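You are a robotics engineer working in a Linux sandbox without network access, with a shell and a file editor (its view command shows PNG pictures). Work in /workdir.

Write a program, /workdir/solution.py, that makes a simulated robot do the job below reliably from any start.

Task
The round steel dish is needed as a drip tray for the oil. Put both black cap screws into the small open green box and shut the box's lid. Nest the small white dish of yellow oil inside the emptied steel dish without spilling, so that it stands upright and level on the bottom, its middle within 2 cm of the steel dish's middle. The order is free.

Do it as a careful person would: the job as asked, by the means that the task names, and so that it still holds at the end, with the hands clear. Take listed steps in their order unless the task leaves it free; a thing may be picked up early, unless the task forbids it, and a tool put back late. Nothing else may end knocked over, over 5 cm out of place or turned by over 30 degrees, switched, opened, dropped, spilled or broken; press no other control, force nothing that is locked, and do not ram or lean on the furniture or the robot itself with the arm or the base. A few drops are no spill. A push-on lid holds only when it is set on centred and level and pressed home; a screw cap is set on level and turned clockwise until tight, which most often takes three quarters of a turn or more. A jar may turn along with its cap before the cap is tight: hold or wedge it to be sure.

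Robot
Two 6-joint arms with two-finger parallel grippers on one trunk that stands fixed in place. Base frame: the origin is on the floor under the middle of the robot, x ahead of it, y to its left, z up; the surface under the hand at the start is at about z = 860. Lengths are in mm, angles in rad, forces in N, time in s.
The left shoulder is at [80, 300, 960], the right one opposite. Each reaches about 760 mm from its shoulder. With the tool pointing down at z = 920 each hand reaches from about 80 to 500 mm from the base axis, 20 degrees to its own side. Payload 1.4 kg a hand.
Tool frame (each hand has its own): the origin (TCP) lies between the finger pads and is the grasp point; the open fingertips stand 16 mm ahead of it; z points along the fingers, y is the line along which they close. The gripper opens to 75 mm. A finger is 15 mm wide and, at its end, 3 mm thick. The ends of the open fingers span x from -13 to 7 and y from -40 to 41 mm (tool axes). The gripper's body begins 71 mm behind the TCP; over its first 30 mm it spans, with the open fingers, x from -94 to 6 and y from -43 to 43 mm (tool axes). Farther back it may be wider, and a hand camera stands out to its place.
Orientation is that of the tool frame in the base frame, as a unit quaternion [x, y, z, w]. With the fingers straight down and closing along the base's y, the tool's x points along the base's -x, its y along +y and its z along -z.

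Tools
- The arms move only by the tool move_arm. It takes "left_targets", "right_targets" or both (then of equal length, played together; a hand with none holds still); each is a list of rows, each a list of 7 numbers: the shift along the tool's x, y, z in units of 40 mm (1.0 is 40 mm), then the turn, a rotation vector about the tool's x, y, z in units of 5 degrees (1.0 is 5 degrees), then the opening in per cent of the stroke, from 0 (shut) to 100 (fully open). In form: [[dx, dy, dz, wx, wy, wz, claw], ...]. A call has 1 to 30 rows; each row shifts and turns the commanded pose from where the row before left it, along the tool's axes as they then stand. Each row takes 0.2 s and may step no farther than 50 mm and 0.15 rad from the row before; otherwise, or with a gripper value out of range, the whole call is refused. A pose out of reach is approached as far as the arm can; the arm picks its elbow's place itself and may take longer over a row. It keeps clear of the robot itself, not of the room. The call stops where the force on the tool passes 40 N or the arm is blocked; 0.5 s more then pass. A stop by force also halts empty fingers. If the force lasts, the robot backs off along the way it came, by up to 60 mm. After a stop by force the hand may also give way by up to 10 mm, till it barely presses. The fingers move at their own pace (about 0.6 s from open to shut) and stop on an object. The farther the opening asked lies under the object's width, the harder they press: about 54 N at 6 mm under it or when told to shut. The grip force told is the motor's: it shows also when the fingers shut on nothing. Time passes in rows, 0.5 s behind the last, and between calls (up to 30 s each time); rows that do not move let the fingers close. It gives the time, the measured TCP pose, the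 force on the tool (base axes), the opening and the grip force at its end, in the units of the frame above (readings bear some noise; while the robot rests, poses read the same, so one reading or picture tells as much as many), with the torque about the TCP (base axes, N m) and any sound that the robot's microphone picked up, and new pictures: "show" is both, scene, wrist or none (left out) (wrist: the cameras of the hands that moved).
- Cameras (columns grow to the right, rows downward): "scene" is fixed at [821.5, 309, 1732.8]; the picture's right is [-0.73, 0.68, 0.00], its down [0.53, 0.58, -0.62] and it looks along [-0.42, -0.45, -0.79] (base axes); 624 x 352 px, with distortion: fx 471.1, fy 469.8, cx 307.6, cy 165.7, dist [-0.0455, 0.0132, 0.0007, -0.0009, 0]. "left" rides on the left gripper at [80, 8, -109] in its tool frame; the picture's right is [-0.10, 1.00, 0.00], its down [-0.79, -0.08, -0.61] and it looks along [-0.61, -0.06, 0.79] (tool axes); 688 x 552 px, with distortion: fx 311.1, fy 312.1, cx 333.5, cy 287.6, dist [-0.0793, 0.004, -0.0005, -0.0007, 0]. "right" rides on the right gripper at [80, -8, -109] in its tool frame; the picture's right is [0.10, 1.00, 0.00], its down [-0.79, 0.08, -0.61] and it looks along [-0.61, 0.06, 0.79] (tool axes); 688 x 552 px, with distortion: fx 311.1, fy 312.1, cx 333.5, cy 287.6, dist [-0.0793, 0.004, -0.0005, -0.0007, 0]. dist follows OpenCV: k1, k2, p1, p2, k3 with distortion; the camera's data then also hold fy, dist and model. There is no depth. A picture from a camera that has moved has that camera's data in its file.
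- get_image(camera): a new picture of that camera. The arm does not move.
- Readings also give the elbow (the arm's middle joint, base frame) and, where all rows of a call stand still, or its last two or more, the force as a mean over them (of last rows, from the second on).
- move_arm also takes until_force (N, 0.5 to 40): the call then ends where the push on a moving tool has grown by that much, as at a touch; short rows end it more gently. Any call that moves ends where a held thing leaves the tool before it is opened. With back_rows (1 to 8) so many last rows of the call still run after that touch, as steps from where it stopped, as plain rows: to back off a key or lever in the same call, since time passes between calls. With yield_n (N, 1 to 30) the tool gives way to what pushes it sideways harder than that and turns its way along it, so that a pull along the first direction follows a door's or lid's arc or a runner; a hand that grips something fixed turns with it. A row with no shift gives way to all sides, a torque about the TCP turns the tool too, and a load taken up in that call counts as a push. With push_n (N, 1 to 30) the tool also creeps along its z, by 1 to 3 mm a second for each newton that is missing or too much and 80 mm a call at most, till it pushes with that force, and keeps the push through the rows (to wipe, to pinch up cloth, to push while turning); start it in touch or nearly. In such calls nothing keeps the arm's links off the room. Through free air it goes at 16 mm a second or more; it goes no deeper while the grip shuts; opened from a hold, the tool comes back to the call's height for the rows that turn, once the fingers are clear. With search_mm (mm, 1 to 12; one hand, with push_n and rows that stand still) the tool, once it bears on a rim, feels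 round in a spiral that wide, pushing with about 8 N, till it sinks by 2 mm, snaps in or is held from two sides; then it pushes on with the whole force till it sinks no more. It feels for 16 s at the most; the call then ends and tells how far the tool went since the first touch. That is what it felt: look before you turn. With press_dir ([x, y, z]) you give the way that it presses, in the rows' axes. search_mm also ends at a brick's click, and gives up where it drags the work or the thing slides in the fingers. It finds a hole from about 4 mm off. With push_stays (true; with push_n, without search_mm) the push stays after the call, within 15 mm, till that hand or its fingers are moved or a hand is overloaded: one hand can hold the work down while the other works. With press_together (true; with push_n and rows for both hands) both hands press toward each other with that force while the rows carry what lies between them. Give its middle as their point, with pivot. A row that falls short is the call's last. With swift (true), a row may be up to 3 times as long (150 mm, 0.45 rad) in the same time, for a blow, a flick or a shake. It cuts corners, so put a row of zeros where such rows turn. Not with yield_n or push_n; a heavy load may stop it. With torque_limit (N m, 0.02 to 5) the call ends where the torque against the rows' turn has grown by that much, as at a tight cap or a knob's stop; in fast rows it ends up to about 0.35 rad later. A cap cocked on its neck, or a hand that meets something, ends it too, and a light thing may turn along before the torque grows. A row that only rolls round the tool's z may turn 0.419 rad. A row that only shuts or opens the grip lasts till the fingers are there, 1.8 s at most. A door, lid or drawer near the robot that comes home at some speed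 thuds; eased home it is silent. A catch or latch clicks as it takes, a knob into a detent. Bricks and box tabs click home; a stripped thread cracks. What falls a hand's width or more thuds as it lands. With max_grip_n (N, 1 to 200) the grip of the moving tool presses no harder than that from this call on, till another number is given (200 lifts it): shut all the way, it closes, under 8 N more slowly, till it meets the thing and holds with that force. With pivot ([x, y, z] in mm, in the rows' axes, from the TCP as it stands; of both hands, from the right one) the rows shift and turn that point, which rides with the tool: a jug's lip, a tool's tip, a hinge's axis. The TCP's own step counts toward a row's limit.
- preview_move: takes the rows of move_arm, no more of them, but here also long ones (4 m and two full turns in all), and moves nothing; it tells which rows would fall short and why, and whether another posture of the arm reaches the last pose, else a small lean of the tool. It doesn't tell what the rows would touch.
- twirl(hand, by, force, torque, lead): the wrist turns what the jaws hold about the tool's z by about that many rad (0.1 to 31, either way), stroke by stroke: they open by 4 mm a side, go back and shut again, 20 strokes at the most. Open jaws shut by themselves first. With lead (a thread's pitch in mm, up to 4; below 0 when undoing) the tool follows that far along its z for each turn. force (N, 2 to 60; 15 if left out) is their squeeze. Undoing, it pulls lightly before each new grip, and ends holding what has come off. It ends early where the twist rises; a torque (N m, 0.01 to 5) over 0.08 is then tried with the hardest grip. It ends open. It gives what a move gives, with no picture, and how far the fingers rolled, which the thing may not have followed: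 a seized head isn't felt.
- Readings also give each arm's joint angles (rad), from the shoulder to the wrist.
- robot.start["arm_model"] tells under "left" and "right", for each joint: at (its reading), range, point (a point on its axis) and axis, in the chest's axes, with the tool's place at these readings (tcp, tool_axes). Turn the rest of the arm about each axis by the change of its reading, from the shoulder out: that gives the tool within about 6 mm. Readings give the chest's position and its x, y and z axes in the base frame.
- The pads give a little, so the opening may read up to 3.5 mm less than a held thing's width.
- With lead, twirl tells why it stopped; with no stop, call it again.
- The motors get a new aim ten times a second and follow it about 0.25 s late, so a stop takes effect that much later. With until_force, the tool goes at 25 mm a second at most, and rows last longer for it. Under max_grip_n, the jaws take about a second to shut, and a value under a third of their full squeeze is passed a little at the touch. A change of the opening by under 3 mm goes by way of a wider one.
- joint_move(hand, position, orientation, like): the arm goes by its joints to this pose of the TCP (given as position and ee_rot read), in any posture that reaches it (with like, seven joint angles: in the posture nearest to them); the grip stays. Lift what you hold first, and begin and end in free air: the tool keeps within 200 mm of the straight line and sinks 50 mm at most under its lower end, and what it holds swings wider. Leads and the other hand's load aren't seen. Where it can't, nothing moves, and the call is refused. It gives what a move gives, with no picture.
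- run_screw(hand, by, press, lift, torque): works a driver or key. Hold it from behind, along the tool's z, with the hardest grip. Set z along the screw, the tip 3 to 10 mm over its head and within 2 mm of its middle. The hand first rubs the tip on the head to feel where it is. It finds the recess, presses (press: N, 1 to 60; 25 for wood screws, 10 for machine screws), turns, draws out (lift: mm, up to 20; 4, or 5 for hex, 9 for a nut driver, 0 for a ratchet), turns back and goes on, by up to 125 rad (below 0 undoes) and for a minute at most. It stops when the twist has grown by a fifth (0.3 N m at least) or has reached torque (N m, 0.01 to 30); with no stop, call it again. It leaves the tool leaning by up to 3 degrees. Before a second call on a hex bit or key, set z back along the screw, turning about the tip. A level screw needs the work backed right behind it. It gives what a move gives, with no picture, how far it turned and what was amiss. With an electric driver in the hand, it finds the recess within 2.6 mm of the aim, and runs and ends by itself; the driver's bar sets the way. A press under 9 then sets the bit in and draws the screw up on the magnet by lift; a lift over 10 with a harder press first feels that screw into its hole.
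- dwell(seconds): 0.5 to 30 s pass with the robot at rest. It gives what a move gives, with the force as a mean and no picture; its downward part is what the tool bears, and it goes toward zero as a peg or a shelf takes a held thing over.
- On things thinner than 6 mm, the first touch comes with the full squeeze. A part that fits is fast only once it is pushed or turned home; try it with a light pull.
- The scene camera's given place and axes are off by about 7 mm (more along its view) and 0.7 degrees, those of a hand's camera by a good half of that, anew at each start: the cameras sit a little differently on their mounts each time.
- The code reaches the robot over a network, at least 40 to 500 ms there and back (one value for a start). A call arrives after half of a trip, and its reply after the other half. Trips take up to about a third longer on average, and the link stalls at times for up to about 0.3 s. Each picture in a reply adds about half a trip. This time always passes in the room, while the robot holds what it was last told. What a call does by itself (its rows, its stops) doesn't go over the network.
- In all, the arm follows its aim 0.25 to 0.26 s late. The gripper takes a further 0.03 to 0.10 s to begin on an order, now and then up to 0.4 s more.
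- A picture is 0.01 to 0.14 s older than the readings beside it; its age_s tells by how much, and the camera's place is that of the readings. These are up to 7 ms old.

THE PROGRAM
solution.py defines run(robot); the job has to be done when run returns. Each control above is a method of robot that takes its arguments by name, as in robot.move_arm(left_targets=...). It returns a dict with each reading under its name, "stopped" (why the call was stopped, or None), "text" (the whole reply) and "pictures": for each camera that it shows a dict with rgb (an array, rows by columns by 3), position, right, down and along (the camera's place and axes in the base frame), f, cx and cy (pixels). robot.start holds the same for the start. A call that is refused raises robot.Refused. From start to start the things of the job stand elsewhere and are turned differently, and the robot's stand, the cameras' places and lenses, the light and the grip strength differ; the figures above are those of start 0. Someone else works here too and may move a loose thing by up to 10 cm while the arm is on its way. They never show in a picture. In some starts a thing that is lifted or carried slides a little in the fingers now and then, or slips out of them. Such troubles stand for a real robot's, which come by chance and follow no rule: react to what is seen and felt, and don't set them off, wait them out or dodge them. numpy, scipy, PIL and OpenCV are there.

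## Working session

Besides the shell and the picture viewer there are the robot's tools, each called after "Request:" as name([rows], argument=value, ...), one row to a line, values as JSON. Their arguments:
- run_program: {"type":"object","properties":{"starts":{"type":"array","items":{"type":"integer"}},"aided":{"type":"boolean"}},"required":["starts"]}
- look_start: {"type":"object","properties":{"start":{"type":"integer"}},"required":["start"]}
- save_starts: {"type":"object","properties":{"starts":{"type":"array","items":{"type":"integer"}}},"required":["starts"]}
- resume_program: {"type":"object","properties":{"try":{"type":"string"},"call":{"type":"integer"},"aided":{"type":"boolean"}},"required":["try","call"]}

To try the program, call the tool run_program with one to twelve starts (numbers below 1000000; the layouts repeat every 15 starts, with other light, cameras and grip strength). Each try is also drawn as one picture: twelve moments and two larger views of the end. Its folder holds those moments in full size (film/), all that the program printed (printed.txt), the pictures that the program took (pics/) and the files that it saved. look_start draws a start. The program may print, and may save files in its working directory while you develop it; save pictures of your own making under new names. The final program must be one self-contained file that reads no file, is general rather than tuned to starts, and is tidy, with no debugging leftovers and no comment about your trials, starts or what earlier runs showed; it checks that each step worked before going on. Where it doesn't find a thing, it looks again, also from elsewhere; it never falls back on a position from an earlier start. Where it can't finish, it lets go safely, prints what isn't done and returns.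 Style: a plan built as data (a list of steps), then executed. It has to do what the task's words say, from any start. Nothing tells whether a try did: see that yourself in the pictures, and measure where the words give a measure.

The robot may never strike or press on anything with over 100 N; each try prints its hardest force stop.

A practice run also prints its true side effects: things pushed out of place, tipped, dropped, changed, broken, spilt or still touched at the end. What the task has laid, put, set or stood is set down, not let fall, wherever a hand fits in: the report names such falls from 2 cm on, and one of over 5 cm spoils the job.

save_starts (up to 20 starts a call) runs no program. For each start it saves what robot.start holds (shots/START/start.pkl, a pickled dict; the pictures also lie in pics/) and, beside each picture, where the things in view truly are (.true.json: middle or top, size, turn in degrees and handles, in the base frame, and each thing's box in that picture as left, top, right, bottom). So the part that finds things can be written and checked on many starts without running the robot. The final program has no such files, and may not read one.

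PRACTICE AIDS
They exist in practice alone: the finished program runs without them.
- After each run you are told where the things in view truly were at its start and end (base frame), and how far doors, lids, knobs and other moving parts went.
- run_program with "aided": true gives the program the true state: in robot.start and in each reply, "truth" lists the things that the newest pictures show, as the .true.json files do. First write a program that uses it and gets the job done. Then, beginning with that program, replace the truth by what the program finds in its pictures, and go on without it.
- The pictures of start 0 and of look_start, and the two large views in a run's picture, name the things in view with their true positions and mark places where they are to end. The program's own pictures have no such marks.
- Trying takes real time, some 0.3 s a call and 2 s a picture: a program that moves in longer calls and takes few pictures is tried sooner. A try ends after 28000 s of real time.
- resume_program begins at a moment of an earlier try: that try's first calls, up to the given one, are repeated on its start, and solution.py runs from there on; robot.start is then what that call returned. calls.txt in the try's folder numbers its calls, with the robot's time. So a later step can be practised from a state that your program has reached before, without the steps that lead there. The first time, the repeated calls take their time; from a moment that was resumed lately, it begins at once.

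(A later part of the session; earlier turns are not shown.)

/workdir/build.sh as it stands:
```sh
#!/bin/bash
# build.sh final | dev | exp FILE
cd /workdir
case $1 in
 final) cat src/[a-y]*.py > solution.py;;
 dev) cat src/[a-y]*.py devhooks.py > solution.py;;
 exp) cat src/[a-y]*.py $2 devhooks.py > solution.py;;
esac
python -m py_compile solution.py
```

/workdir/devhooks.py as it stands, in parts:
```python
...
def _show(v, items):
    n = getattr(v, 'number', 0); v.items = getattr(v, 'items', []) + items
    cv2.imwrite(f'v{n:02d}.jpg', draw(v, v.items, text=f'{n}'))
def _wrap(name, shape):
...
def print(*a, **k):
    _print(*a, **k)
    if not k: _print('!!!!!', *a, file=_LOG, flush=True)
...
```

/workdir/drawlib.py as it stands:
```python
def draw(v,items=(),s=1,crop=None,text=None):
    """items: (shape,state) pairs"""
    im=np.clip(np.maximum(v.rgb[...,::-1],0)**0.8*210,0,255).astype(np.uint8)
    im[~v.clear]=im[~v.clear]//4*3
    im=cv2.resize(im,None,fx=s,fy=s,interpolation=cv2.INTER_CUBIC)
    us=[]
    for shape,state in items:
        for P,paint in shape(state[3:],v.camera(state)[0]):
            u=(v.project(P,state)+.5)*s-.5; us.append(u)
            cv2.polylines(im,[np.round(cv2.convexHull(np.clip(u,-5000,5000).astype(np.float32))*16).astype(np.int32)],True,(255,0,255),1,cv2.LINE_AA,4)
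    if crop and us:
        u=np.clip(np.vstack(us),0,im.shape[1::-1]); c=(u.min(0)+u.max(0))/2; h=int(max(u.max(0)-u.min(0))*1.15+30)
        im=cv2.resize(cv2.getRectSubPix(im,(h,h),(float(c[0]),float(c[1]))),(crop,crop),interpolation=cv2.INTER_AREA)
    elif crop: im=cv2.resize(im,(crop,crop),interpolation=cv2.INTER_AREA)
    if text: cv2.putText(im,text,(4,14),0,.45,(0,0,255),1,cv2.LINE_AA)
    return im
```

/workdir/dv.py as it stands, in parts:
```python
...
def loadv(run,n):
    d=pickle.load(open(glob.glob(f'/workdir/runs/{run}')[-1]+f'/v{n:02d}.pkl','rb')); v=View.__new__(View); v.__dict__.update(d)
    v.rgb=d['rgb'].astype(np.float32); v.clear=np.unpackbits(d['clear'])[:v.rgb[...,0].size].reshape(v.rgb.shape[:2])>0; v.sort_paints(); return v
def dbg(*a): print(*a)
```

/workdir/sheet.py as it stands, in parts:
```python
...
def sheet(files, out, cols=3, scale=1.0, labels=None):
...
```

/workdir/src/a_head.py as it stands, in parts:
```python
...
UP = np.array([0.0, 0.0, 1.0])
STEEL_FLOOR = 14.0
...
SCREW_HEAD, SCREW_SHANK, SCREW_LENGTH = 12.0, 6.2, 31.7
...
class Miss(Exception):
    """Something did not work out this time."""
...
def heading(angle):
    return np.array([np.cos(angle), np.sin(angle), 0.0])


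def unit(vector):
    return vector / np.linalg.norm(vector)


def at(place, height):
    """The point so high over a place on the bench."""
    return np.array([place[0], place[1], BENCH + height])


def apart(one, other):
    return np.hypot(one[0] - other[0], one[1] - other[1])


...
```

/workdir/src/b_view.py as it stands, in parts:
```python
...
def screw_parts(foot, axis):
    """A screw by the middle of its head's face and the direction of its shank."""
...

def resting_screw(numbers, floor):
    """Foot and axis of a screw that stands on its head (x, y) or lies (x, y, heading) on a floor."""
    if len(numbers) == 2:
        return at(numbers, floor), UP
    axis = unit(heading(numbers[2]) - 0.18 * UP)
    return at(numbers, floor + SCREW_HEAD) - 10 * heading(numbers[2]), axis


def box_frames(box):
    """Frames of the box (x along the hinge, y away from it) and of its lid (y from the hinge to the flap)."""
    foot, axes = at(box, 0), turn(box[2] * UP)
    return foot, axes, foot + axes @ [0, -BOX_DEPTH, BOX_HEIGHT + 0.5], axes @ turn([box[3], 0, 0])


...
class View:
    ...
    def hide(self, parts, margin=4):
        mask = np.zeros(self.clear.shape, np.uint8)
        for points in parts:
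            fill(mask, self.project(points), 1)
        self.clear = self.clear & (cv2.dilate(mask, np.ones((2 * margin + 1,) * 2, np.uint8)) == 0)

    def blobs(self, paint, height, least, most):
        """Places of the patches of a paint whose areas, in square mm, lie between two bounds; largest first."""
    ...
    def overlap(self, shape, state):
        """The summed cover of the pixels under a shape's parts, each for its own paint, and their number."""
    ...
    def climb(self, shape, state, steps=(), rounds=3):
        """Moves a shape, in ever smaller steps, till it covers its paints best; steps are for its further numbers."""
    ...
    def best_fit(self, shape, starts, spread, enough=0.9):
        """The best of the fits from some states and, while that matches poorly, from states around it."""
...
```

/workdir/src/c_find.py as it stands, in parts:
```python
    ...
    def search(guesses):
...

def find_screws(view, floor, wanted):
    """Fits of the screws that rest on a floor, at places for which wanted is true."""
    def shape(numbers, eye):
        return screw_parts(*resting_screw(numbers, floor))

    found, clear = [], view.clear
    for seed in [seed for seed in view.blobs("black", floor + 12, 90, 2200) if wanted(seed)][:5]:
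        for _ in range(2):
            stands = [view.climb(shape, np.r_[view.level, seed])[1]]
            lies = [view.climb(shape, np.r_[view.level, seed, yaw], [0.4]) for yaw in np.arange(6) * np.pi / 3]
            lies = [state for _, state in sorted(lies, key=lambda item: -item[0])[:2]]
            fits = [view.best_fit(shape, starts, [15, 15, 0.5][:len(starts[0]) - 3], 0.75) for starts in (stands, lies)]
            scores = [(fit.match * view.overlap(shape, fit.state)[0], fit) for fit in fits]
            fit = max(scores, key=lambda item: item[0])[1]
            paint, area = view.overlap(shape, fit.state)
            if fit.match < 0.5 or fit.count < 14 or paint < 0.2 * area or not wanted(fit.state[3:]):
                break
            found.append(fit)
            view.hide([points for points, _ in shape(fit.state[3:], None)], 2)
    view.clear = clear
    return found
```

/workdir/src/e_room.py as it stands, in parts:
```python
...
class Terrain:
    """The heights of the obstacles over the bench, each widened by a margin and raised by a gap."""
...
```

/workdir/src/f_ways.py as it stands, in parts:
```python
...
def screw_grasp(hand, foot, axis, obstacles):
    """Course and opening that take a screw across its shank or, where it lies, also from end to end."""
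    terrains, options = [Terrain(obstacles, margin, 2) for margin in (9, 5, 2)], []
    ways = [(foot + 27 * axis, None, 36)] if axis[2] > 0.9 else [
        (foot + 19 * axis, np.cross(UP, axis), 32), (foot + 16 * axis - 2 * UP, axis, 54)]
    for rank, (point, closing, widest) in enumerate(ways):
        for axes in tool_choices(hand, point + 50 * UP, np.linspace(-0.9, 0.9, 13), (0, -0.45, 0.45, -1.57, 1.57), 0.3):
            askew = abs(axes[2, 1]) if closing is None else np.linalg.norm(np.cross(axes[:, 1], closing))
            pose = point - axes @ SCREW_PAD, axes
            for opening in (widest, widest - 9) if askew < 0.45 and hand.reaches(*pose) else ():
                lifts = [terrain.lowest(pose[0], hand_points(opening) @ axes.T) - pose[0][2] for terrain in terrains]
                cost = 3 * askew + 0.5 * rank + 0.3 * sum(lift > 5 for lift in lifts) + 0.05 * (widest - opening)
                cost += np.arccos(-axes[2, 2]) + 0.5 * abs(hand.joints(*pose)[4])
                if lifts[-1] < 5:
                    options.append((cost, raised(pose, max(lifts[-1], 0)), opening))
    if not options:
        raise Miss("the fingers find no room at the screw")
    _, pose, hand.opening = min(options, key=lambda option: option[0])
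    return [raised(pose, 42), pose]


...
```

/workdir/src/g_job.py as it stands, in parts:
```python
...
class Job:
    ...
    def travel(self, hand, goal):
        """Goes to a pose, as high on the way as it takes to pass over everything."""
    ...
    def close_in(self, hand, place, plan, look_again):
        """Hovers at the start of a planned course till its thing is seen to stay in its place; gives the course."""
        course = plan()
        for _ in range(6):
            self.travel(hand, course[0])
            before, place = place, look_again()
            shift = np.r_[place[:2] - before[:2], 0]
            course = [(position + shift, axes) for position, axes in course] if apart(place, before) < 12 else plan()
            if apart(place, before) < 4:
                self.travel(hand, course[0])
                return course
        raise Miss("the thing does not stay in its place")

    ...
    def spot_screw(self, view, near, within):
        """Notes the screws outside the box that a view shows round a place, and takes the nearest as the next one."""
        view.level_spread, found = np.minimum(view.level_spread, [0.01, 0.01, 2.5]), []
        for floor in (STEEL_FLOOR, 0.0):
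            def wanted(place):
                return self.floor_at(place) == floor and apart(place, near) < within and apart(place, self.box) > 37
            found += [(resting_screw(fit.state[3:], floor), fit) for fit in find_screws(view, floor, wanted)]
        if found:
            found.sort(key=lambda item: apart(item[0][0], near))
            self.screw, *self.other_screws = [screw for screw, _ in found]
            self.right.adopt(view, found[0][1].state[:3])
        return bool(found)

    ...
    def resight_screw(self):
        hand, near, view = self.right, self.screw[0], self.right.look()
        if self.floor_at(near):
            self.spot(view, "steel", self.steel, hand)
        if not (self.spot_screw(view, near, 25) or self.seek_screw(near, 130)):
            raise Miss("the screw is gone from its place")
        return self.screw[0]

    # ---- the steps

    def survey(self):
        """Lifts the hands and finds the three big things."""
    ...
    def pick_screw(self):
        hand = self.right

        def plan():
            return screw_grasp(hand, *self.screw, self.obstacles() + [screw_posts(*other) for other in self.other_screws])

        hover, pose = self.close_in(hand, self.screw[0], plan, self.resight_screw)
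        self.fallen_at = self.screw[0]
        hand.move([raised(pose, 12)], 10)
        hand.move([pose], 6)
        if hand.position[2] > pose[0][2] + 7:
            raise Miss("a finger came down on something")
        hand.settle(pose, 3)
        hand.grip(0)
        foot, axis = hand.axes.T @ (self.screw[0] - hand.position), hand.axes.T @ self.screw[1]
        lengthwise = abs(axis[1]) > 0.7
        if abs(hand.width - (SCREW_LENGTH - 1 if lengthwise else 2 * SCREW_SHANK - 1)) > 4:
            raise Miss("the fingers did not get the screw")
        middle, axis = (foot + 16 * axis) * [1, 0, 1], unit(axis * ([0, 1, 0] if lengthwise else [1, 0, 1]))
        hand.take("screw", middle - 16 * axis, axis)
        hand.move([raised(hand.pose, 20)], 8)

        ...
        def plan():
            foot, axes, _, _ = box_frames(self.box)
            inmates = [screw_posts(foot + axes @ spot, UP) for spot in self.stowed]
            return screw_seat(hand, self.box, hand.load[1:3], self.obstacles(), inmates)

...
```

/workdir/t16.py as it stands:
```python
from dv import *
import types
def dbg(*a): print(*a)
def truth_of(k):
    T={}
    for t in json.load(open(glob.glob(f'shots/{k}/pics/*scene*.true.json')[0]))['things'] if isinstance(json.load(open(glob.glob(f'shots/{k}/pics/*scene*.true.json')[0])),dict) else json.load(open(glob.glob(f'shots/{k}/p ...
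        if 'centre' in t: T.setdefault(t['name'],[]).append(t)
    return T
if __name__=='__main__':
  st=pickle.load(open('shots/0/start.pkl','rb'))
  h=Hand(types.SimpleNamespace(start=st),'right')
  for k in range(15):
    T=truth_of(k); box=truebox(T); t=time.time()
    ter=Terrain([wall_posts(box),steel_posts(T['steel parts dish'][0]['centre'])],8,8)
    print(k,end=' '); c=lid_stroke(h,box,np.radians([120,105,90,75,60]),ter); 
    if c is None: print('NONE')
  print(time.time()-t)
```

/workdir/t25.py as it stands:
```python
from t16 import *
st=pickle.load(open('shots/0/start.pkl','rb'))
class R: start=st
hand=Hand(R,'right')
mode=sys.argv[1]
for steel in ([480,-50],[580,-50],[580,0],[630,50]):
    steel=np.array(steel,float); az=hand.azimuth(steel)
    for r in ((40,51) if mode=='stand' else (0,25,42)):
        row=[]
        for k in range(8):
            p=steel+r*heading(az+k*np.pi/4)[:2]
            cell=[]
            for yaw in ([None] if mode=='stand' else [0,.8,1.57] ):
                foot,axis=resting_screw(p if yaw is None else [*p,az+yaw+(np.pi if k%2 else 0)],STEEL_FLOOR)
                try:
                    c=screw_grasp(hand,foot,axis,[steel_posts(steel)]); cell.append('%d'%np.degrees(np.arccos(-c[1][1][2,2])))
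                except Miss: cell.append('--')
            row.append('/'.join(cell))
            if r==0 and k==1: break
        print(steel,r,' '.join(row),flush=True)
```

```bash
cd /workdir && python dg.py '024*'; sed -n '/DROP/,$p' runs/024_start125/dbg.txt | cut -c1-170 | head -70
```

```text
024_start120 |G29 w11.1 <<DROP 0.0 15 [528.2 -23.8 944.6]>> [screw 532,-27,890 t0] w0.0 <<stow_screw: the screw slipped out of the fingers>> |G29 w11.1 |S23f4 fall14/t17 |G34 w10.7 |S32f1 fall43/t2
024_start121 |G32 w10.9 <<DROP 0.35 70 [ 553.9 -147.7  996.5]>> thud w0.0 <<stow_screw: the screw slipped out of the fingers>> |G17 |G17 w11.2 |S26f11 [inbox z871 t100] fall10/t91 [inbox z870 t100] |G37 [screw 560,-47,890 t0] |G32 w11.2 |S32f2 [inbox z870 t100] [inbox z870 t100] [inbox z871 t100] fall13/t15 lid124
024_start122 |G37 w11.0 <<DROP 0.0 45 [580.2 -87.2 956.8]>> [screw 578,-80,890 t0] w0.0 <<stow_screw: the screw slipped out of the fingers>> |G34 w11.0 |S40f4 fall11/t13 |G43 w11.0 |S37f14 [box seat_screw d5 y-1 t0] [box seat_screw d6 y7 t0] fall13/t14
024_start123 |G26 w11.2 <<DROP 0.0 15 [528.  -78.1 939.5]>> [screw 528,-76,890 t0] w0.0 <<stow_screw: the screw slipped out of the fingers>> |G23 w10.9 |S37f2 fall9/t17 |G32 w11.2 |S23f4 fall11/t9
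024_start125 |G32 [screw 551,-66,890 t0] |G29 w11.1 <<DROP 0.6 70 [ 541.8 -211.4  999.6]>> [screw 617,-169,876 t180] thud w0.0 <<stow_screw: the screw slipped out of the fingers>> |G32 <<stow_screw: the fingers did not get the screw>> |G32 <<stow_screw: the fingers did not get the screw>> |G32 <<stow_screw: the fingers did not get the screw>> |G32 <<stow_screw: the fingers did not get the screw>> |G32 <<stow_screw: the fingers did not get the screw>> <<Not done: first screw into the box; second screw into the box>>
!!!!! DROP 0.6 70 [ 541.8 -211.4  999.6]
   TRUE cap screw [617.0, -169.0, 876.0] -28.0 180 
#21 t34.5 r 2r 0.0mm -> [ 541.  -211.2 1004.1] F [-1.9  0.4 -1.7] w 30.0  heard: thud
#22 t35.7 r 2r 0.0mm -> [ 541.5 -211.3 1004.4] F [ 0.3 -0.2 -0.6] w 0.0 
!!!!! stow_screw: the screw slipped out of the fingers
===== regroup
===== find_loose_screw
#23 t38.2 r 9r 39.0mm -> [ 504.1 -216.4 1001.5] F [5.3 0.4 1.8] w 36.0 
  v5 find_box lv [1.2 2.7] -2.7 n [ 542.  -285.7] [191.5 119.4] m0.98/264
  v5 find_screws NONE
  v5 find_screws lv [1.2 2.7] -2.7 n [ 633.3 -160.9] [199.4] m0.97/39
===== pick_screw
  screw_grasp [ 619.2 -165.2  878.8] tilt 32 q [14. 35. 37. 57. -0.  0.] open 32 
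#25 t42.5 r 12r 144.1mm -> [ 618.7 -163.3  924.4] F [1.9 0.8 1.6] w 31.9 
  v6 find_screws NONE
  v6 find_screws lv [1.2 2.7] -2.9 n [ 637.  -155.2] [197.3] m0.64/74
#27 t44.1 r 2r 6.0mm -> [ 623.4 -160.8  924.2] F [-10.6  -4.2  -3.5] w 31.9 
  v7 find_screws NONE
  v7 find_screws lv [1.2 2.7] -3.3 n [ 635.5 -155.2] [197.7] m0.60/77
#29 t46.6 r 5r 19.0mm -> [ 620.5 -160.5  890.3] F [7.1 1.8 0.6] w 31.9 
#30 t47.6 r 2r 10.1mm -> [ 622.2 -159.9  884.8] F [ 4.4  0.9 -0.5] w 31.9 
   TRUE cap screw [616.0, -167.0, 876.0] -29.0 179 
#31 t48.8 r 2r 0.0mm -> [ 622.2 -158.8  884.3] F [7.  0.9 0.7] w 19.6 
!!!!! stow_screw: the fingers did not get the screw
===== regroup
   TRUE cap screw [616.0, -167.0, 876.0] -29.0 180 
#32 t50.0 r 2r 0.0mm -> [ 622.8 -160.3  884.3] F [ 0.6  0.5 -1.1] w 27.8 
#33 t51.6 r 5r 20.3mm -> [ 622.3 -160.3  915.6] F [-7.3 -2.6 -1.4] w 27.8 
===== find_loose_screw
#34 t53.3 r 5r 98.5mm -> [ 602.4 -164.8  999.3] F [3.  0.5 0.3] w 35.7 
  v8 find_steel lv [-0.5  3.1] -2.9 n [583.7 -43.8] [] m0.76/224
  v8 find_screws NONE
  v8 find_screws lv [-0.5  3.1] -3.2 n [ 630.3 -158.7] [196.8] m0.64/69
===== pick_screw
  screw_grasp [ 616.  -162.7  878.8] tilt 32 q [14. 36. 38. 56. -0.  0.] open 32 
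#36 t57.8 r 7r 78.5mm -> [ 614.  -163.6  921.7] F [6.2 1.  1. ] w 31.6 
  v9 find_screws NONE
  v9 find_screws lv [-0.5  3.1] -3.6 n [ 638.3 -157.6] [197.5] m0.61/71
#38 t59.9 r 3r 12.2mm -> [ 623.9 -161.5  924.9] F [-11.9  -2.3  -2.6] w 31.6 
  v10 find_screws NONE
  v10 find_screws lv [-0.6  3.1] -4.2 n [ 633.7 -158.1] [198.8] m0.62/79
#40 t61.8 r 2r 12.4mm -> [ 618.2 -160.7  922. ] F [16.1  3.4  3.5] w 31.6 
  v11 find_screws NONE
  v11 find_screws lv [-0.6  3.1] -4.2 n [ 636.7 -154.6] [198.9] m0.60/73 lv [-0.5  3.1] -4.2 n [ 632.7 -155.9] [198.7] m0.78/18
#42 t64.0 r 3r 28.6mm -> [ 619.3 -159.6  895.1] F [8.2 2.  1.1] w 31.6 
#43 t65.5 r 4r 24.9mm -> [ 618.9 -159.3  883.1] F [4.5 0.2 2.5] w 31.6 
#44 t66.7 r 2r 0.0mm -> [ 619.  -159.8  883. ] F [2.2 0.4 1.7] w 19.9 
!!!!! stow_screw: the fingers did not get the screw
===== regroup
#45 t67.9 r 2r 0.0mm -> [ 618.7 -158.4  883.1] F [-1.4 -0.7  1.3] w 28.1 
#46 t69.5 r 5r 45.3mm -> [ 617.5 -158.5  913. ] F [-8.5 -2.4 -4. ] w 28.1 
===== find_loose_screw
#47 t71.4 r 6r 89.0mm -> [ 600.3 -162.6  995.9] F [-0.6 -1.4 -2.5] w 36.0 
  v12 find_steel lv [-0.4  3.1] -2.8 n [583.4 -43.6] [] m0.74/240
  v12 find_screws NONE
  v12 find_screws lv [-0.4  3.1] -3.2 n [ 630.  -158.8] [196.] m0.65/66
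===== pick_screw
  screw_grasp [ 615.8 -162.6  878.8] tilt 32 q [14. 36. 38. 56. -0.  0.] open 32 
#49 t75.5 r 7r 76.9mm -> [ 614.6 -162.5  931. ] F [7.5 2.7 2. ] w 31.9 
  v13 find_screws NONE
  v13 find_screws lv [-0.4  3.2] -3.5 n [ 637.2 -158.4] [197.5] m0.67/72
#51 t77.5 r 3r 16.9mm -> [ 623.2 -161.6  923.4] F [-6.2 -0.9 -0.9] w 31.9 
  v14 find_screws NONE
  v14 find_screws lv [-0.4  3.2] -3.6 n [ 635.5 -158.2] [197.7] m0.61/77
#53 t79.8 r 4r 17.7mm -> [ 621.5 -161.6  891.9] F [10.8  2.8  1.3] w 31.9 
#54 t80.9 r 2r 11.1mm -> [ 621.2 -161.2  884.4] F [10.8  3.8  1.1] w 31.9 
   TRUE cap screw [616.0, -168.0, 876.0] -29.0 180 
#55 t82.1 r 2r 0.0mm -> [ 621.2 -161.3  884. ] F [2.2 0.  0.3] w 19.9 
!!!!! stow_screw: the fingers did not get the screw
===== regroup
```

```bash
cd /workdir && python - <<'E'
p='src/b_view.py'; s=open(p).read()
old=s[s.index("def resting_screw("):s.index("def box_frames(")]
new='''def on_head(numbers, floor):
    """Foot and axis of a screw that stands on a floor, by its x and y."""
    return at(numbers, floor), UP


def on_tip(numbers, floor):
    return at(numbers, floor + SCREW_LENGTH), -UP


def on_side(numbers, floor):
    """Foot and axis of a screw that lies on a floor, by its x, y and heading."""
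    return at(numbers, floor + SCREW_HEAD) - 10 * heading(numbers[2]), unit(heading(numbers[2]) - 0.18 * UP)


'''
s=s.replace(old,new); open(p,'w').write(s)

p='src/c_find.py'; s=open(p).read()
old=s[s.index("def find_screws("):]
new='''def fit_screw(view, seed, floor, rest):
    """How well a screw that rests in a given way explains a black patch, and the screw's fit if it is sound."""
    def shape(numbers, eye):
        return screw_parts(*rest(numbers, floor))

    guesses = [[*seed, yaw] for yaw in np.arange(6) * np.pi / 3] if rest is on_side else [seed]
    spread = [15, 15, 0.5][:len(guesses[0])]
    rough = sorted((view.climb(shape, np.r_[view.level, guess], spread[2:]) for guess in guesses),
                   key=lambda item: -item[0])
    fit = view.best_fit(shape, [state for _, state in rough[:2]], spread, 0.75)
    paint, area = view.overlap(shape, fit.state)
    return fit.match * paint, fit if fit.match > 0.5 and fit.count > 13 and paint > 0.2 * area else None


def find_screws(view, floor, wanted):
    """The screws on a floor, at places for which wanted is true: for each its foot and axis, and its fit."""
    found, clear = [], view.clear
    for seed in [seed for seed in view.blobs("black", floor + 12, 90, 2200) if wanted(seed)][:5]:
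        for _ in range(2):
            trials = [(*fit_screw(view, seed, floor, rest), rest) for rest in (on_head, on_side, on_tip)]
            _, fit, rest = max(trials, key=lambda trial: trial[0])
            if not fit or not wanted(fit.state[3:]):
                break
            found.append((rest(fit.state[3:], floor), fit))
            view.hide([points for points, _ in screw_parts(*found[-1][0])], 2)
    view.clear = clear
    return found
'''
s=s.replace(old,new); open(p,'w').write(s)

p='src/g_job.py'; s=open(p).read()
s=s.replace("found += [(resting_screw(fit.state[3:], floor), fit) for fit in find_screws(view, floor, wanted)]","found += find_screws(view, floor, wanted)")
open(p,'w').write(s)
E
cat dv.py; grep -n "resting_screw" *.py | cut -c1-120 | grep -v "^solution\|^final\|^t[0-9]"; cat vs.py
```

```text
import glob,pickle,json,sys,time
for f in sorted(glob.glob('/workdir/src/[a-y]*.py')): exec(compile(open(f).read(),f,'exec'),globals())
from sheet import sheet
np.set_printoptions(suppress=True,precision=1,linewidth=200,legacy='1.25')
exec(open('/workdir/drawlib.py').read())
def toolpose(r,side): return np.array(r[side+'_position']),Rotation.from_quat(r[side+'_ee_rot']).as_matrix()
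def calib(r,side):
    v=View(r['pictures'][side]); p,R=toolpose(r,side); w=r[side+'_grip_width']
    v.eye=v.pivot=R.T@(v.eye-p); v.axes=R.T@v.axes; v.level_spread=np.array([1e-5,1e-5,1e-5]); v.clear[417:]=False
    f=v.fit(lambda x,eye:[((P-eye)@turn(x[3:6]).T+eye+x[:3],'black') for P in finger_parts(w)],np.zeros(9),[4,4,4,.004,.004,.004],(20,14,10,8,5,3,2))
    x=f.state[3:]
    T=turn(x[3:6]).T
    return v.eye-T@x[:3],T@v.axes,f.match
def wview(r,side,mount):
    v=View(r['pictures'][side]); p,R=toolpose(r,side); w=r[side+'_grip_width']
    v.eye=p+R@mount[0]; v.axes=R@mount[1]; v.pivot=p; v.level_spread=np.array([.05,.05,8.]); v.close=True
    v.hide([P@R.T+p for P in finger_parts(w)+[block((-94,10),(-w/2-25,w/2+25),(-62,-90)),block((-94,10),(-50,50),(-65,-100))]])
    return v
def truths(r):
    T={}
    for t in r['truth']:
        if 'centre' in t: T.setdefault(t['name'],[]).append(t)
    return T
def truebox(T):
    b=T['cap screw box'][0]; l=T['cap screw box lid'][0]
    return np.array([*b['centre'][:2],np.radians(b['yaw']),np.radians(l['now'])])
def loadv(run,n):
    d=pickle.load(open(glob.glob(f'/workdir/runs/{run}')[-1]+f'/v{n:02d}.pkl','rb')); v=View.__new__(View); v.__dict__.update(d)
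    v.rgb=d['rgb'].astype(np.float32); v.clear=np.unpackbits(d['clear'])[:v.rgb[...,0].size].reshape(v.rgb.shape[:2])>0; v.sort_paints(); return v
def dbg(*a): print(*a)
devhooks.py:51:_wrap('find_screws', lambda floor, *a, **k: (lambda n, e: screw_parts(*resting_screw(n, floor))))
import sys,glob,cv2
from sheet import sheet
run=sys.argv[1]; d=glob.glob(f'/workdir/runs/{run}')[-1]
ns=[]
for a in sys.argv[2].split(','):
    lo,_,hi=a.partition('-'); ns+=range(int(lo),int(hi or lo)+1)
s=float(sys.argv[3]) if len(sys.argv)>3 else .6
ims=[]
for n in ns:
    i=cv2.imread(f'{d}/v{n:02d}.jpg') if glob.glob(f'{d}/v{n:02d}.jpg') else None
    if i is not None: ims.append(i[20:440,130:630])
sheet(ims,'/workdir/pics/a.png',min(len(ims),int(1600/(500*s))),s,ns)
```

```bash
cd /workdir && cat > t33.py <<'E'
from dv import *
import re
from collections import Counter
C=Counter()
for d in sorted(sum((glob.glob('runs/'+a) for a in sys.argv[1:]),[])):
    L=open(d+'/dbg.txt').read().split('\n')
    for i,l in enumerate(L):
        m=re.match(r'\s+v(\d+) find_screws lv \[(.*?)\] (\S+) n \[(.*?)\]',l)
        if not m: continue
        n=int(m[1]); v=loadv(d[5:],n); v.level=np.r_[np.radians([float(x) for x in m[2].split()]),float(m[3])]
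        v.level_spread=np.minimum(v.level_spread,[.01,.01,2.5]); near=np.array([float(x) for x in m[4].split()])
        floor=0. if 'find_screws' in L[i-1] and f'v{n} ' in L[i-1] else STEEL_FLOOR
        old=re.findall(r'n \[(.*?)\] \[(.*?)\] m(\S+)',l)
        r=find_screws(v,floor,lambda p:apart(p,near)<(75 if len(old)>1 else 25))
        kinds=''.join('H' if a[2]>.9 else 'T' if a[2]<-.9 else 'S' for (f,a),_ in r); okinds=''.join('S' if o[1].strip() else 'H' for o in old)
        C[okinds,kinds]+=1
        if sorted(kinds)!=sorted(okinds): print(d[5:],n,okinds,kinds,[o[2] for o in old],[(f[:2].round(),round(x.match,2),x.count) for (f,a),x in r],flush=True)
print(C)
E
(python t33.py '022*' > o3.txt & python t33.py '024*' '017*' '016*' > o4.txt; wait; cat o3.txt o4.txt)
```

```text
Counter({('H', 'H'): 36, ('HH', 'HH'): 10})
017_start12 3 H  ['0.60/98'] []
017_start4 7 HH H ['0.91/85', '0.78/18'] [(array([583.,  36.]), 0.91, 85)]
024_start125 3 HH SH ['0.98/53', '0.95/63'] [(array([576., -25.]), 0.71, 48), (array([554., -59.]), 0.95, 63)]
024_start125 6 S T ['0.64/74'] [(array([ 621., -160.]), 0.94, 82)]
024_start125 7 S T ['0.60/77'] [(array([ 621., -160.]), 0.93, 85)]
024_start125 8 S T ['0.64/69'] [(array([ 620., -162.]), 0.97, 66)]
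024_start125 9 S T ['0.61/71'] [(array([ 621., -163.]), 0.91, 81)]
024_start125 10 S T ['0.62/79'] [(array([ 620., -163.]), 0.89, 84)]
024_start125 11 SS T ['0.60/73', '0.78/18'] [(array([ 620., -160.]), 0.93, 81)]
024_start125 12 S T ['0.65/66'] [(array([ 620., -162.]), 0.95, 66)]
024_start125 13 S T ['0.67/72'] [(array([ 621., -163.]), 0.9, 79)]
024_start125 14 S T ['0.61/77'] [(array([ 620., -163.]), 0.88, 85)]
024_start125 15 S T ['0.60/68'] [(array([ 620., -163.]), 0.91, 68)]
024_start125 16 S T ['0.55/71'] [(array([ 621., -164.]), 0.9, 80)]
024_start125 17 S T ['0.59/78'] [(array([ 621., -164.]), 0.89, 85)]
024_start125 18 S T ['0.58/69'] [(array([ 620., -163.]), 0.93, 70)]
024_start125 19 S T ['0.58/72'] [(array([ 621., -165.]), 0.9, 82)]
024_start125 20 S T ['0.58/77'] [(array([ 620., -165.]), 0.88, 85)]
Counter({('H', 'H'): 46, ('HH', 'HH'): 15, ('S', 'T'): 14, ('S', 'S'): 4, ('H', ''): 1, ('HH', 'H'): 1, ('HH', 'SH'): 1, ('SS', 'T'): 1})
```

```bash
cd /workdir && grep -h "v3 find" runs/017_start12/dbg.txt runs/024_start125/dbg.txt; cat > t34.py <<'E'
from dv import *
import re
for run,n in (('017_start12',3),('024_start125',3)):
    L=[l for l in open(f'runs/{run}/dbg.txt') if f'v{n} find' in l and 'lv' in l]
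    m=re.search(r'lv \[(.*?)\] (\S+)',L[0]); v=loadv(run,n); v.level=np.r_[np.radians([float(x) for x in m[1].split()]),float(m[2])]
    v.level_spread=np.minimum(v.level_spread,[.01,.01,2.5])
    for seed in v.blobs('black',26,90,2200)[:4]:
        print(run,seed,[(r.__name__,round(s),f and (round(f.match,2),f.count,f.state[3:5])) for r in (on_head,on_side,on_tip) for s,f in [fit_screw(v,seed,14.,r)]])
E
python t34.py; python - <<'E'
import cv2,sys
sys.path.insert(0,'/workdir')
from sheet import sheet
sheet([cv2.imread('/workdir/runs/017_start12/v03.jpg')[20:440,130:630],cv2.imread('/workdir/runs/024_start125/v03.jpg')[20:440,130:630]],'/workdir/pics/a.png',2,1.2,[1,2])
E
```

```text
  v3 find_steel lv [0.1 0.6] 0.9 n [633.6  51. ] [] m0.65/240
  v3 find_screws lv [0.1 0.6] -0.7 n [643.2  32.3] [] m0.60/98
  v3 find_screws NONE
  v3 find_steel lv [-0.1  2.8] -3.5 n [583.5 -43.7] [] m0.79/232
  v3 find_screws lv [-0.1  2.7] -3.2 n [584.2 -18.5] [] m0.98/53 lv [-0.1  2.7] -3.3 n [553.8 -59.2] [] m0.95/63
  v3 find_screws NONE
017_start12 [631.6  72.7] [('on_head', 1194, (0.85, 85, array([638.6,  80.1]))), ('on_side', 237, None), ('on_tip', -525, None)]
017_start12 [644.   33.5] [('on_head', 378, (0.6, 98, array([643.2,  32.3]))), ('on_side', 226, None), ('on_tip', 431, (0.75, 100, array([639.4,  29.9])))]
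017_start12 [569.6   1.5] [('on_head', -278, None), ('on_side', 471, None), ('on_tip', 432, (0.75, 100, array([639.4,  29.9])))]
024_start125 [603.8 -37. ] [('on_head', -14, None), ('on_side', 420, (0.71, 48, array([583.7, -18.9]))), ('on_tip', -29, None)]
024_start125 [549.2 -62.3] [('on_head', 846, (0.95, 63, array([553.7, -59.3]))), ('on_side', 436, (0.52, 61, array([553.8, -59.6]))), ('on_tip', 32, None)]
024_start125 [744.5 322.2] [('on_head', -111, None), ('on_side', -61, None), ('on_tip', -105, None)]
024_start125 [582.9  97. ] [('on_head', -117, None), ('on_side', -309, None), ('on_tip', -218, None)]
```

View /workdir/pics/a.png

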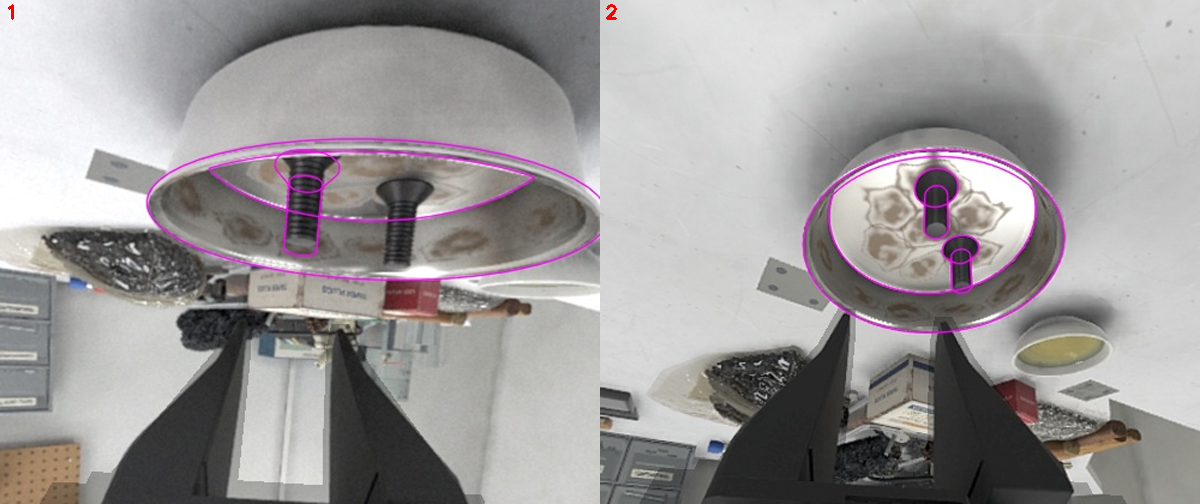

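```bash
cd /workdir && python - <<'E'
p='src/c_find.py'; s=open(p).read()
old=s[s.index("def fit_screw("):]
new='''def fit_screw(view, guesses, floor, rest, odds):
    """How well a screw that rests in a given way explains the picture, whether that is sound, the screw and its fit."""
    def shape(numbers, eye):
        return screw_parts(*rest(numbers, floor))

    spread = [15, 15, 0.4][:len(guesses[0])]
    rough = sorted((view.climb(shape, np.r_[view.level, guess], spread[2:]) for guess in guesses),
                   key=lambda item: -item[0])
    fit = view.best_fit(shape, [state for _, state in rough[:2]], spread, 0.75)
    paint, area = view.overlap(shape, fit.state)
    sound = fit.match > 0.5 and fit.count > 13 and paint > 0.2 * area
    return odds * fit.match * paint, sound, rest(fit.state[3:], floor), fit


def find_screws(view, floor, wanted):
    """The screws on a floor, at places for which wanted is true: for each its foot and axis, and its fit."""
    found, clear = [], view.clear
    for seed in [seed for seed in view.blobs("black", floor + 12, 90, 2200) if wanted(seed)][:5]:
        for _ in range(2):
            lying = fit_screw(view, [[*seed, yaw] for yaw in np.arange(6) * np.pi / 3], floor, on_side, 0.9)
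            standing = [fit_screw(view, [seed, lying[-1].state[3:5]], floor, rest, odds)
                        for rest, odds in ((on_head, 1.0), (on_tip, 0.6))]
            _, sound, screw, fit = max([lying, *standing], key=lambda trial: trial[0])
            if not (sound and wanted(fit.state[3:])):
                break
            found.append((screw, fit))
            view.hide([points for points, _ in screw_parts(*screw)], 2)
    view.clear = clear
    return found
'''
s=s.replace(old,new); open(p,'w').write(s)

p='src/g_job.py'; s=open(p).read()
old=s[s.index("            shift = np.r_[place[:2] - before[:2], 0]"):s.index("                self.travel(hand, course[0])\n                return course")]
new='''            shift, change = np.r_[place[:2] - before[:2], 0], np.linalg.norm(place[:3] - before[:3])
            course = [(position + shift, axes) for position, axes in course] if change < 12 else plan()
            if change < 4:
'''
s=s.replace(old,new)
s=s.replace('''            raise Miss("the screw is gone from its place")
        return self.screw[0]
''','''            raise Miss("the screw is gone from its place")
        return self.shank()

    def shank(self):
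        return self.screw[0] + 24 * self.screw[1]
''')
s=s.replace("self.close_in(hand, self.screw[0], plan, self.resight_screw)","self.close_in(hand, self.shank(), plan, self.resight_screw)")
old=s[s.index("        lengthwise = abs(axis[1]) > 0.7"):s.index("        middle, axis = (foot")]
new='''        lengthwise = abs(axis[1]) > 0.7
        thickness = SCREW_LENGTH if lengthwise else 2 * SCREW_HEAD if self.screw[1][2] < -0.9 else 2 * SCREW_SHANK
        if not thickness - 6 < hand.width < thickness + 3:
            raise Miss("the fingers did not get the screw")
'''
s=s.replace(old,new)
open(p,'w').write(s)

p='src/f_ways.py'; s=open(p).read()
old=s[s.index('    """Course and opening that take a screw'):s.index("    for rank, (point")]
new='''    """The course that takes a screw by its upper end or, where it lies, across its shank or from end to end."""
    terrains, options = [Terrain(obstacles, margin, 2) for margin in (9, 5, 2)], []
    if abs(axis[2]) > 0.9:
        ways = [(foot + 27 * axis, None, 36) if axis[2] > 0 else (foot + axis, None, 46)]
    else:
        ways = [(foot + 19 * axis, np.cross(UP, axis), 32), (foot + 16 * axis - 2 * UP, axis, 54)]
'''
s=s.replace(old,new); open(p,'w').write(s)

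p='devhooks.py'; s=open(p).read()
s=s.replace('''_wrap('find_screws', lambda floor, *a, **k: (lambda n, e: screw_parts(*resting_screw(n, floor))))
''','''_find_screws = find_screws
def find_screws(view, floor, wanted):
    r = _find_screws(view, floor, wanted)
    dbg(f"  v{getattr(view, 'number', 0)} find_screws", *[f"lv {np.degrees(x.state[:2])} {x.state[2]:.1f} n {x.state[3:5]} {np.degrees(x.state[5:])} m{x.match:.2f}/{x.count} {'H' if s[1][2] > .9 else 'T' if s[1][2] < -.9 else 'S'}" for s, x in r] or ['NONE'])
    _show(view, [((lambda n, e, s=s: screw_parts(*s)), x.state) for s, x in r])
    return r
''')
open(p,'w').write(s)
E
cat >> dv.py <<'E'
def resting_screw(n,floor): return on_head(n,floor) if len(n)==2 else on_side(n,floor)
E
./build.sh dev; time (python t33.py '022*' > o3.txt & python t33.py '024*' '017*' '016*' > o4.txt; wait; cat o3.txt o4.txt | grep -v "S T")
```

```text
Counter({('H', 'H'): 36, ('HH', 'HH'): 10})
017_start4 7 HH H ['0.91/85', '0.78/18'] [(array([583.,  36.]), 0.91, 85)]
Counter({('H', 'H'): 47, ('HH', 'HH'): 16, ('S', 'T'): 10, ('S', 'S'): 8, ('HH', 'H'): 1, ('SS', 'T'): 1})
real	1m28.897s
user	2m19.443s
sys	0m0.786s
```

```bash
cd /workdir && sed -i 's/return odds \* fit.match \* paint/return odds * fit.match ** 2 * paint/' src/c_find.py && ./build.sh dev; time (python t33.py '022*' > o3.txt & python t33.py '024*' '017*' '016*' > o4.txt; wait; cat o3.txt o4.txt | grep -v "S T"); python t25.py stand; python t25.py lie
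```

```text
Counter({('H', 'H'): 36, ('HH', 'HH'): 10})
017_start4 7 HH H ['0.91/85', '0.78/18'] [(array([583.,  36.]), 0.91, 85)]
Counter({('H', 'H'): 47, ('HH', 'HH'): 16, ('S', 'T'): 14, ('S', 'S'): 4, ('HH', 'H'): 1, ('SS', 'T'): 1})
[480. -50.] 40 25 22 17 17 17 17 17 22
[480. -50.] 51 28 28 17 17 17 17 17 28
[580. -50.] 40 42 42 37 28 28 28 37 42
[580. -50.] 51 45 51 40 37 25 37 37 51
[580.   0.] 40 48 45 40 34 31 34 40 45
[580.   0.] 51 51 51 40 40 28 40 40 51
[630.  50.] 40 65 63 57 51 45 51 57 63
[630.  50.] 51 -- 65 60 51 45 51 60 65
[480. -50.] 0 17/17/17 17/17/17
[480. -50.] 25 22/25/17 17/20/17 17/17/17 17/17/17 17/17/17 17/17/17 17/17/17 17/20/17
[480. -50.] 42 25/22/17 20/22/17 17/20/17 17/17/17 17/17/17 17/17/17 17/20/17 20/25/20
[580. -50.] 0 37/42/34 31/40/34
[580. -50.] 25 40/51/40 37/45/37 37/42/22 28/34/17 31/37/17 28/34/17 37/42/34 37/45/37
[580. -50.] 42 45/51/42 40/48/40 37/45/22 25/31/17 25/31/17 25/25/17 37/42/22 40/48/--
[580.   0.] 0 40/51/40 37/45/40
[580.   0.] 25 45/54/45 40/51/42 40/51/40 34/42/34 34/42/34 34/42/22 40/51/40 40/51/42
[580.   0.] 42 51/54/48 42/51/45 40/51/-- 28/37/20 31/37/28 28/--/-- 40/42/40 42/51/--
[630.  50.] 0 --/--/54 51/--/54
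[630.  50.] 25 --/--/-- --/--/-- --/--/-- 48/54/51 51/54/48 48/--/-- --/--/54 --/--/--
[630.  50.] 42 --/--/-- --/--/-- --/--/-- --/--/-- 45/--/-- --/--/-- --/--/-- --/--/--
real	1m5.807s
user	1m39.181s
sys	0m0.466s
```

```bash
cd /workdir && echo "PLAN[:] = PLAN[:3]" > e9.py && ./build.sh exp e9.py && sed -n 18,26p runs/024_start125/calls.txt | cut -c1-120
```

```text
18 28.9 s move_arm
19 30.9 s move_arm
20 33.3 s move_arm
21 34.5 s move_arm
22 35.7 s move_arm
23 38.2 s move_arm
24 38.3 s get_image
25 42.5 s move_arm
26 42.6 s get_image
```

Request:
resume_program(try="024_start125", call=23, aided=true)

```text
start 125: the program ran to its end; ended at 149 s after 66 calls; force stops 0; side effects: none; picture: runs/025_start125/film.png
truly, at the start (base frame, mm): cap screw middle [580.0, -25.0, 890.0], turned -90.0 degrees; cap screw box top [542.0, -290.0, 862.0], turned -167.0 degrees; cap screw middle [580.0, -75.0, 890.0], turned -90.0 degrees; cap screw box lid middle [532.0, -248.0, 941.0], turned to 120.0 degrees (shut 0.0, open 150.0); dish of linseed oil middle [625.0, 128.0, 875.0], turned 30.0 degrees; parts dish top [580.0, -50.0, 874.0], turned -90.0 degrees; cap screw box middle [542.0, -290.0, 887.0], turned -167.0 degrees; steel parts dish middle [580.0, -50.0, 881.0], turned -90.0 degrees; button middle [756.0, -400.0, 884.0], slid to -0.0 (shut 0.0, open 2.0); lock washer box lid middle [753.0, 199.0, 903.0], turned to -0.0 degrees (shut 0.0, open 150.0); lock washer box middle [755.0, 199.0, 881.0], turned -100.0 degrees; wood moisture meter middle [775.0, -400.0, 872.0], turned -90.0 degrees; taper plug box middle [793.0, 94.0, 887.0], turned -91.0 degrees; taper plug box lid middle [795.0, 94.0, 914.0], turned to -0.0 degrees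 (shut 0.0, open 150.0)
truly, at the end (base frame, mm): cap screw middle [545.0, -280.0, 878.0], turned -110.0 degrees; cap screw box top [539.0, -290.0, 862.0], turned -171.0 degrees; cap screw middle [526.0, -298.0, 871.0], turned 3.0 degrees; cap screw box lid middle [532.0, -247.0, 941.0], turned to 120.0 degrees (shut 0.0, open 150.0); dish of linseed oil middle [625.0, 128.0, 875.0], turned 30.0 degrees; parts dish top [580.0, -50.0, 874.0], turned -90.0 degrees; cap screw box middle [539.0, -290.0, 887.0], turned -171.0 degrees; steel parts dish middle [580.0, -50.0, 881.0], turned -90.0 degrees; button middle [756.0, -400.0, 884.0], slid to -0.0 (shut 0.0, open 2.0); wood moisture meter middle [775.0, -400.0, 872.0], turned -90.0 degrees; lock washer box lid middle [753.0, 199.0, 903.0], turned to -0.0 degrees (shut 0.0, open 150.0); lock washer box middle [755.0, 199.0, 881.0], turned -100.0 degrees; parts scale tare button middle [739.0, -615.0, 879.0], slid to -0.0 (shut 0.0, open 2.0); parts scale middle [825.0, -560.0, 869.0], turned -90.0 degrees
truly, parts that move: cap screw box lid turns from 0 (shut) to 150 (open) degrees: 120 at the start, 120 to 120 on the way, 120 at the end; button slides from 0 (shut) to 2 (open) mm: -0 at the start, -0 to -0 on the way, -0 at the end; lock washer box lid turns from 0 (shut) to 150 (open) degrees: -0 at the start, -0 to -0 on the way, -0 at the end; taper plug box lid turns from 0 (shut) to 150 (open) degrees: -0 at the start, -0 to -0 on the way, -0 at the end; clamp arm turns from 0 (shut) to 90 (open) degrees: -0 at the start, -0 to -0 on the way, -0 at the end; clamp lever turns from 0 (shut) to 40 (open) degrees: -0 at the start, -0 to -0 on the way, -0 at the end; parts scale tare button slides from 0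 (shut) to 2 (open) mm: -0 at the start, -0 to -0 on the way, -0 at the end
stow_screw: the fingers did not get the screw
stow_screw: the fingers did not get the screw
The job is done.
```

```bash
cd /workdir && python dg.py '025*'; awk '/find_loose_screw/{n++} n>=2' runs/025_start125/dbg.txt | cut -c1-150 | head -64
```

```text
025_start125 |G37 w10.9 |S32f1 fall7/t12 |G32 <<stow_screw: the fingers did not get the screw>> |G32 <<stow_screw: the fingers did not get the screw>> |G32 |S23f8 [inbox z879 t155] fall13/t171 [inbox z871 t100]
===== find_loose_screw
#24 t86.4 r 15r 231.0mm -> [540.  -60.2 996.2] F [-12.4  -6.3  -5.7] w 36.0 
  v7 find_steel lv [-0.4  2.7] -1.1 n [583.8 -41.4] [] m0.81/240
  v7 find_screws NONE
  v7 find_screws NONE
#26 t88.8 r 3r 11.2mm -> [544.3 -63.3 996. ] F [8.1 4.7 4.2] w 36.0 
  v8 find_steel lv [-0.5  2.9] -2.5 n [584.8 -43.6] [] m0.80/240
  v8 find_screws NONE
  v8 find_screws lv [-0.7  2.8] -1.4 n [ 620.2 -165.1] [] m1.00/70 T
===== pick_screw
  screw_grasp [ 614.3 -166.5  898.7] tilt 32 q [14. 37. 36. 60. -0.  0.] open 46 
#28 t95.3 r 9r 141.4mm -> [ 616.1 -168.3  942.2] F [-4.8 -0.2 -0.9] w 46.0 
  v9 find_screws NONE
  v9 find_screws lv [-0.7  2.9] -2.5 n [ 634.9 -159.3] [196.2] m0.80/74 S
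#30 t97.6 r 4r 21.4mm -> [ 614.4 -164.9  907.1] F [10.1  2.7  1.9] w 46.0 
#31 t98.7 r 2r 8.8mm -> [ 615.7 -164.6  902.3] F [ 8.4  1.6 -0.2] w 46.0 
   TRUE cap screw [617.0, -170.0, 876.0] -29.0 177 
#32 t99.8 r 2r 0.0mm -> [ 615.9 -164.5  902.4] F [6.6 1.2 0.4] w 21.4 
!!!!! stow_screw: the fingers did not get the screw
===== regroup
   TRUE cap screw [617.0, -169.0, 876.0] -29.0 180 
#33 t101.1 r 2r 0.0mm -> [ 615.2 -164.4  901.2] F [7.4 1.5 0. ] w 29.5 
#34 t102.8 r 5r 19.4mm -> [ 615.1 -164.2  932.3] F [-13.   -3.8  -4.4] w 29.5 
===== find_loose_screw
#35 t104.4 r 5r 80.6mm -> [ 600.2 -166.   998.3] F [ 3.   1.  -0.7] w 36.4 
  v10 find_steel lv [-0.7  3.2] -1.6 n [585.2 -43.8] [] m0.75/230
  v10 find_screws NONE
  v10 find_screws lv [-0.7  3.1] -1.2 n [ 622.1 -163.6] [] m0.94/68 T
===== pick_screw
  screw_grasp [ 616.2 -165.1  898.7] tilt 32 q [14. 36. 34. 61. -0.  0.] open 46 
#37 t109.2 r 6r 70.1mm -> [ 617.1 -163.9  945.2] F [3.1 0.7 2. ] w 45.4 
  v11 find_screws NONE
  v11 find_screws lv [-0.7  3.2] -2.5 n [ 635.  -161.8] [193.4] m0.76/75 S
#39 t111.6 r 5r 20.7mm -> [ 614.5 -167.   910.7] F [10.4  3.   1.4] w 45.4 
#40 t112.6 r 2r 23.3mm -> [ 615.7 -167.1  900.9] F [9.2 2.  1.4] w 45.4 
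   TRUE cap screw [617.0, -170.0, 876.0] -29.0 179 
#41 t114.0 r 2r 0.0mm -> [ 615.1 -167.8  899.6] F [-5.1 -1.  -0.2] w 21.4 
!!!!! stow_screw: the fingers did not get the screw
===== regroup
   TRUE cap screw [617.0, -170.0, 876.0] -29.0 180 
#42 t115.2 r 2r 0.0mm -> [ 615.1 -168.   899.6] F [-3.4 -0.9 -0.2] w 29.5 
#43 t116.8 r 5r 31.2mm -> [ 615.7 -168.2  930. ] F [-9.1 -1.6 -2.7] w 29.5 
===== find_loose_screw
#44 t118.6 r 5r 81.7mm -> [ 600.9 -169.1  998.6] F [-1.7 -0.8 -0.7] w 36.4 
  v12 find_steel lv [-0.5  3.2] -1.3 n [585.4 -43.2] [] m0.77/231
  v12 find_screws NONE
  v12 find_screws lv [-0.4  3.1] -0.8 n [ 622.6 -163.8] [] m0.94/64 T
===== pick_screw
  screw_grasp [ 616.7 -165.3  898.7] tilt 32 q [14. 36. 34. 61. -0.  0.] open 46 
#46 t122.7 r 6r 72.9mm -> [ 616.6 -163.8  944.1] F [ 0.1 -0.3  0.6] w 46.5 
  v13 find_screws NONE
  v13 find_screws lv [-0.4  3.1] -0.7 n [ 622.4 -162.4] [] m0.92/77 T
#48 t125.3 r 5r 18.9mm -> [ 616.1 -163.7  907.7] F [7.8 1.9 0.9] w 46.5 
#49 t126.3 r 2r 10.2mm -> [ 616.4 -163.5  899.2] F [ 6.1  0.8 -0.1] w 46.5 
#50 t127.8 r 2r 0.0mm -> [ 616.5 -163.4  899.3] F [5.5 1.3 0.8] w 21.6 
   TRUE cap screw [615.0, -170.0, 893.0] -29.0 180 
#51 t129.4 r 4r 9.4mm -> [ 615.2 -164.6  915.1] F [-13.7  -3.9  -3.2] w 21.6 
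===== seat_screw
   TRUE cap screw [497.0, -292.0, 973.0] -43.0 172 
#52 t133.3 r 16r 188.5mm -> [ 499.8 -290.9  994.3] F [9.1 1.1 3.2] w 21.6 
  v14 find_box lv [1.3 2.6] -1.8 n [ 545.7 -288.4] [191.8 119.8] m0.98/266
  screw_seat [ 535.1 -290.4  909.3] tilt 23 q [ 1. 55. 61. 61.  4. -9.] open 0.0 fall 7.8
   TRUE cap screw [538.0, -291.0, 961.0] -35.0 173 
#54 t137.1 r 6r 46.4mm -> [ 541.3 -288.1  981.7] F [ 1.2 -0.7  1.2] w 21.6 
```

```bash
cd /workdir && cat > t34.py <<'E'
from dv import *
import re
for run,n in (('025_start125',9),('025_start125',11),('025_start125',13)):
    v=loadv(run,n)
    v.level_spread=np.minimum(v.level_spread,[.01,.01,2.5])
    for seed in [s for s in v.blobs('black',12,90,2200) if apart(s,[620,-165])<40]:
        lying = fit_screw(v, [[*seed, yaw] for yaw in np.arange(6) * np.pi / 3], 0., on_side, 0.9)
        standing = [fit_screw(v, [seed, lying[-1].state[3:5]], 0., rest, odds) for rest, odds in ((on_head, 1.0), (on_tip, 0.6))]
        print(run,seed,[(round(s),ok,round(f.match,2),f.count,f.state[3:5]) for s,ok,_,f in [lying]+standing])
E
python t34.py; python vs.py '025*' 9,11,13 1.0
```

```text
025_start125 [ 632.3 -159.5] [(842, True, 0.8, 74, array([ 634.9, -159.3])), (100, False, 0.34, 74, array([ 628.4, -160.8])), (707, True, 0.91, 76, array([ 622.8, -162.7]))]
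025_start125 [ 632.7 -161.6] [(805, True, 0.76, 75, array([ 635. , -161.8])), (102, False, 0.33, 76, array([ 628.5, -162.8])), (772, True, 0.91, 78, array([ 622.5, -164.6]))]
025_start125 [ 632.4 -159.2] [(789, True, 0.76, 75, array([ 634.3, -157.6])), (104, False, 0.33, 76, array([ 628.3, -160.7])), (792, True, 0.92, 77, array([ 622.4, -162.4]))]
```

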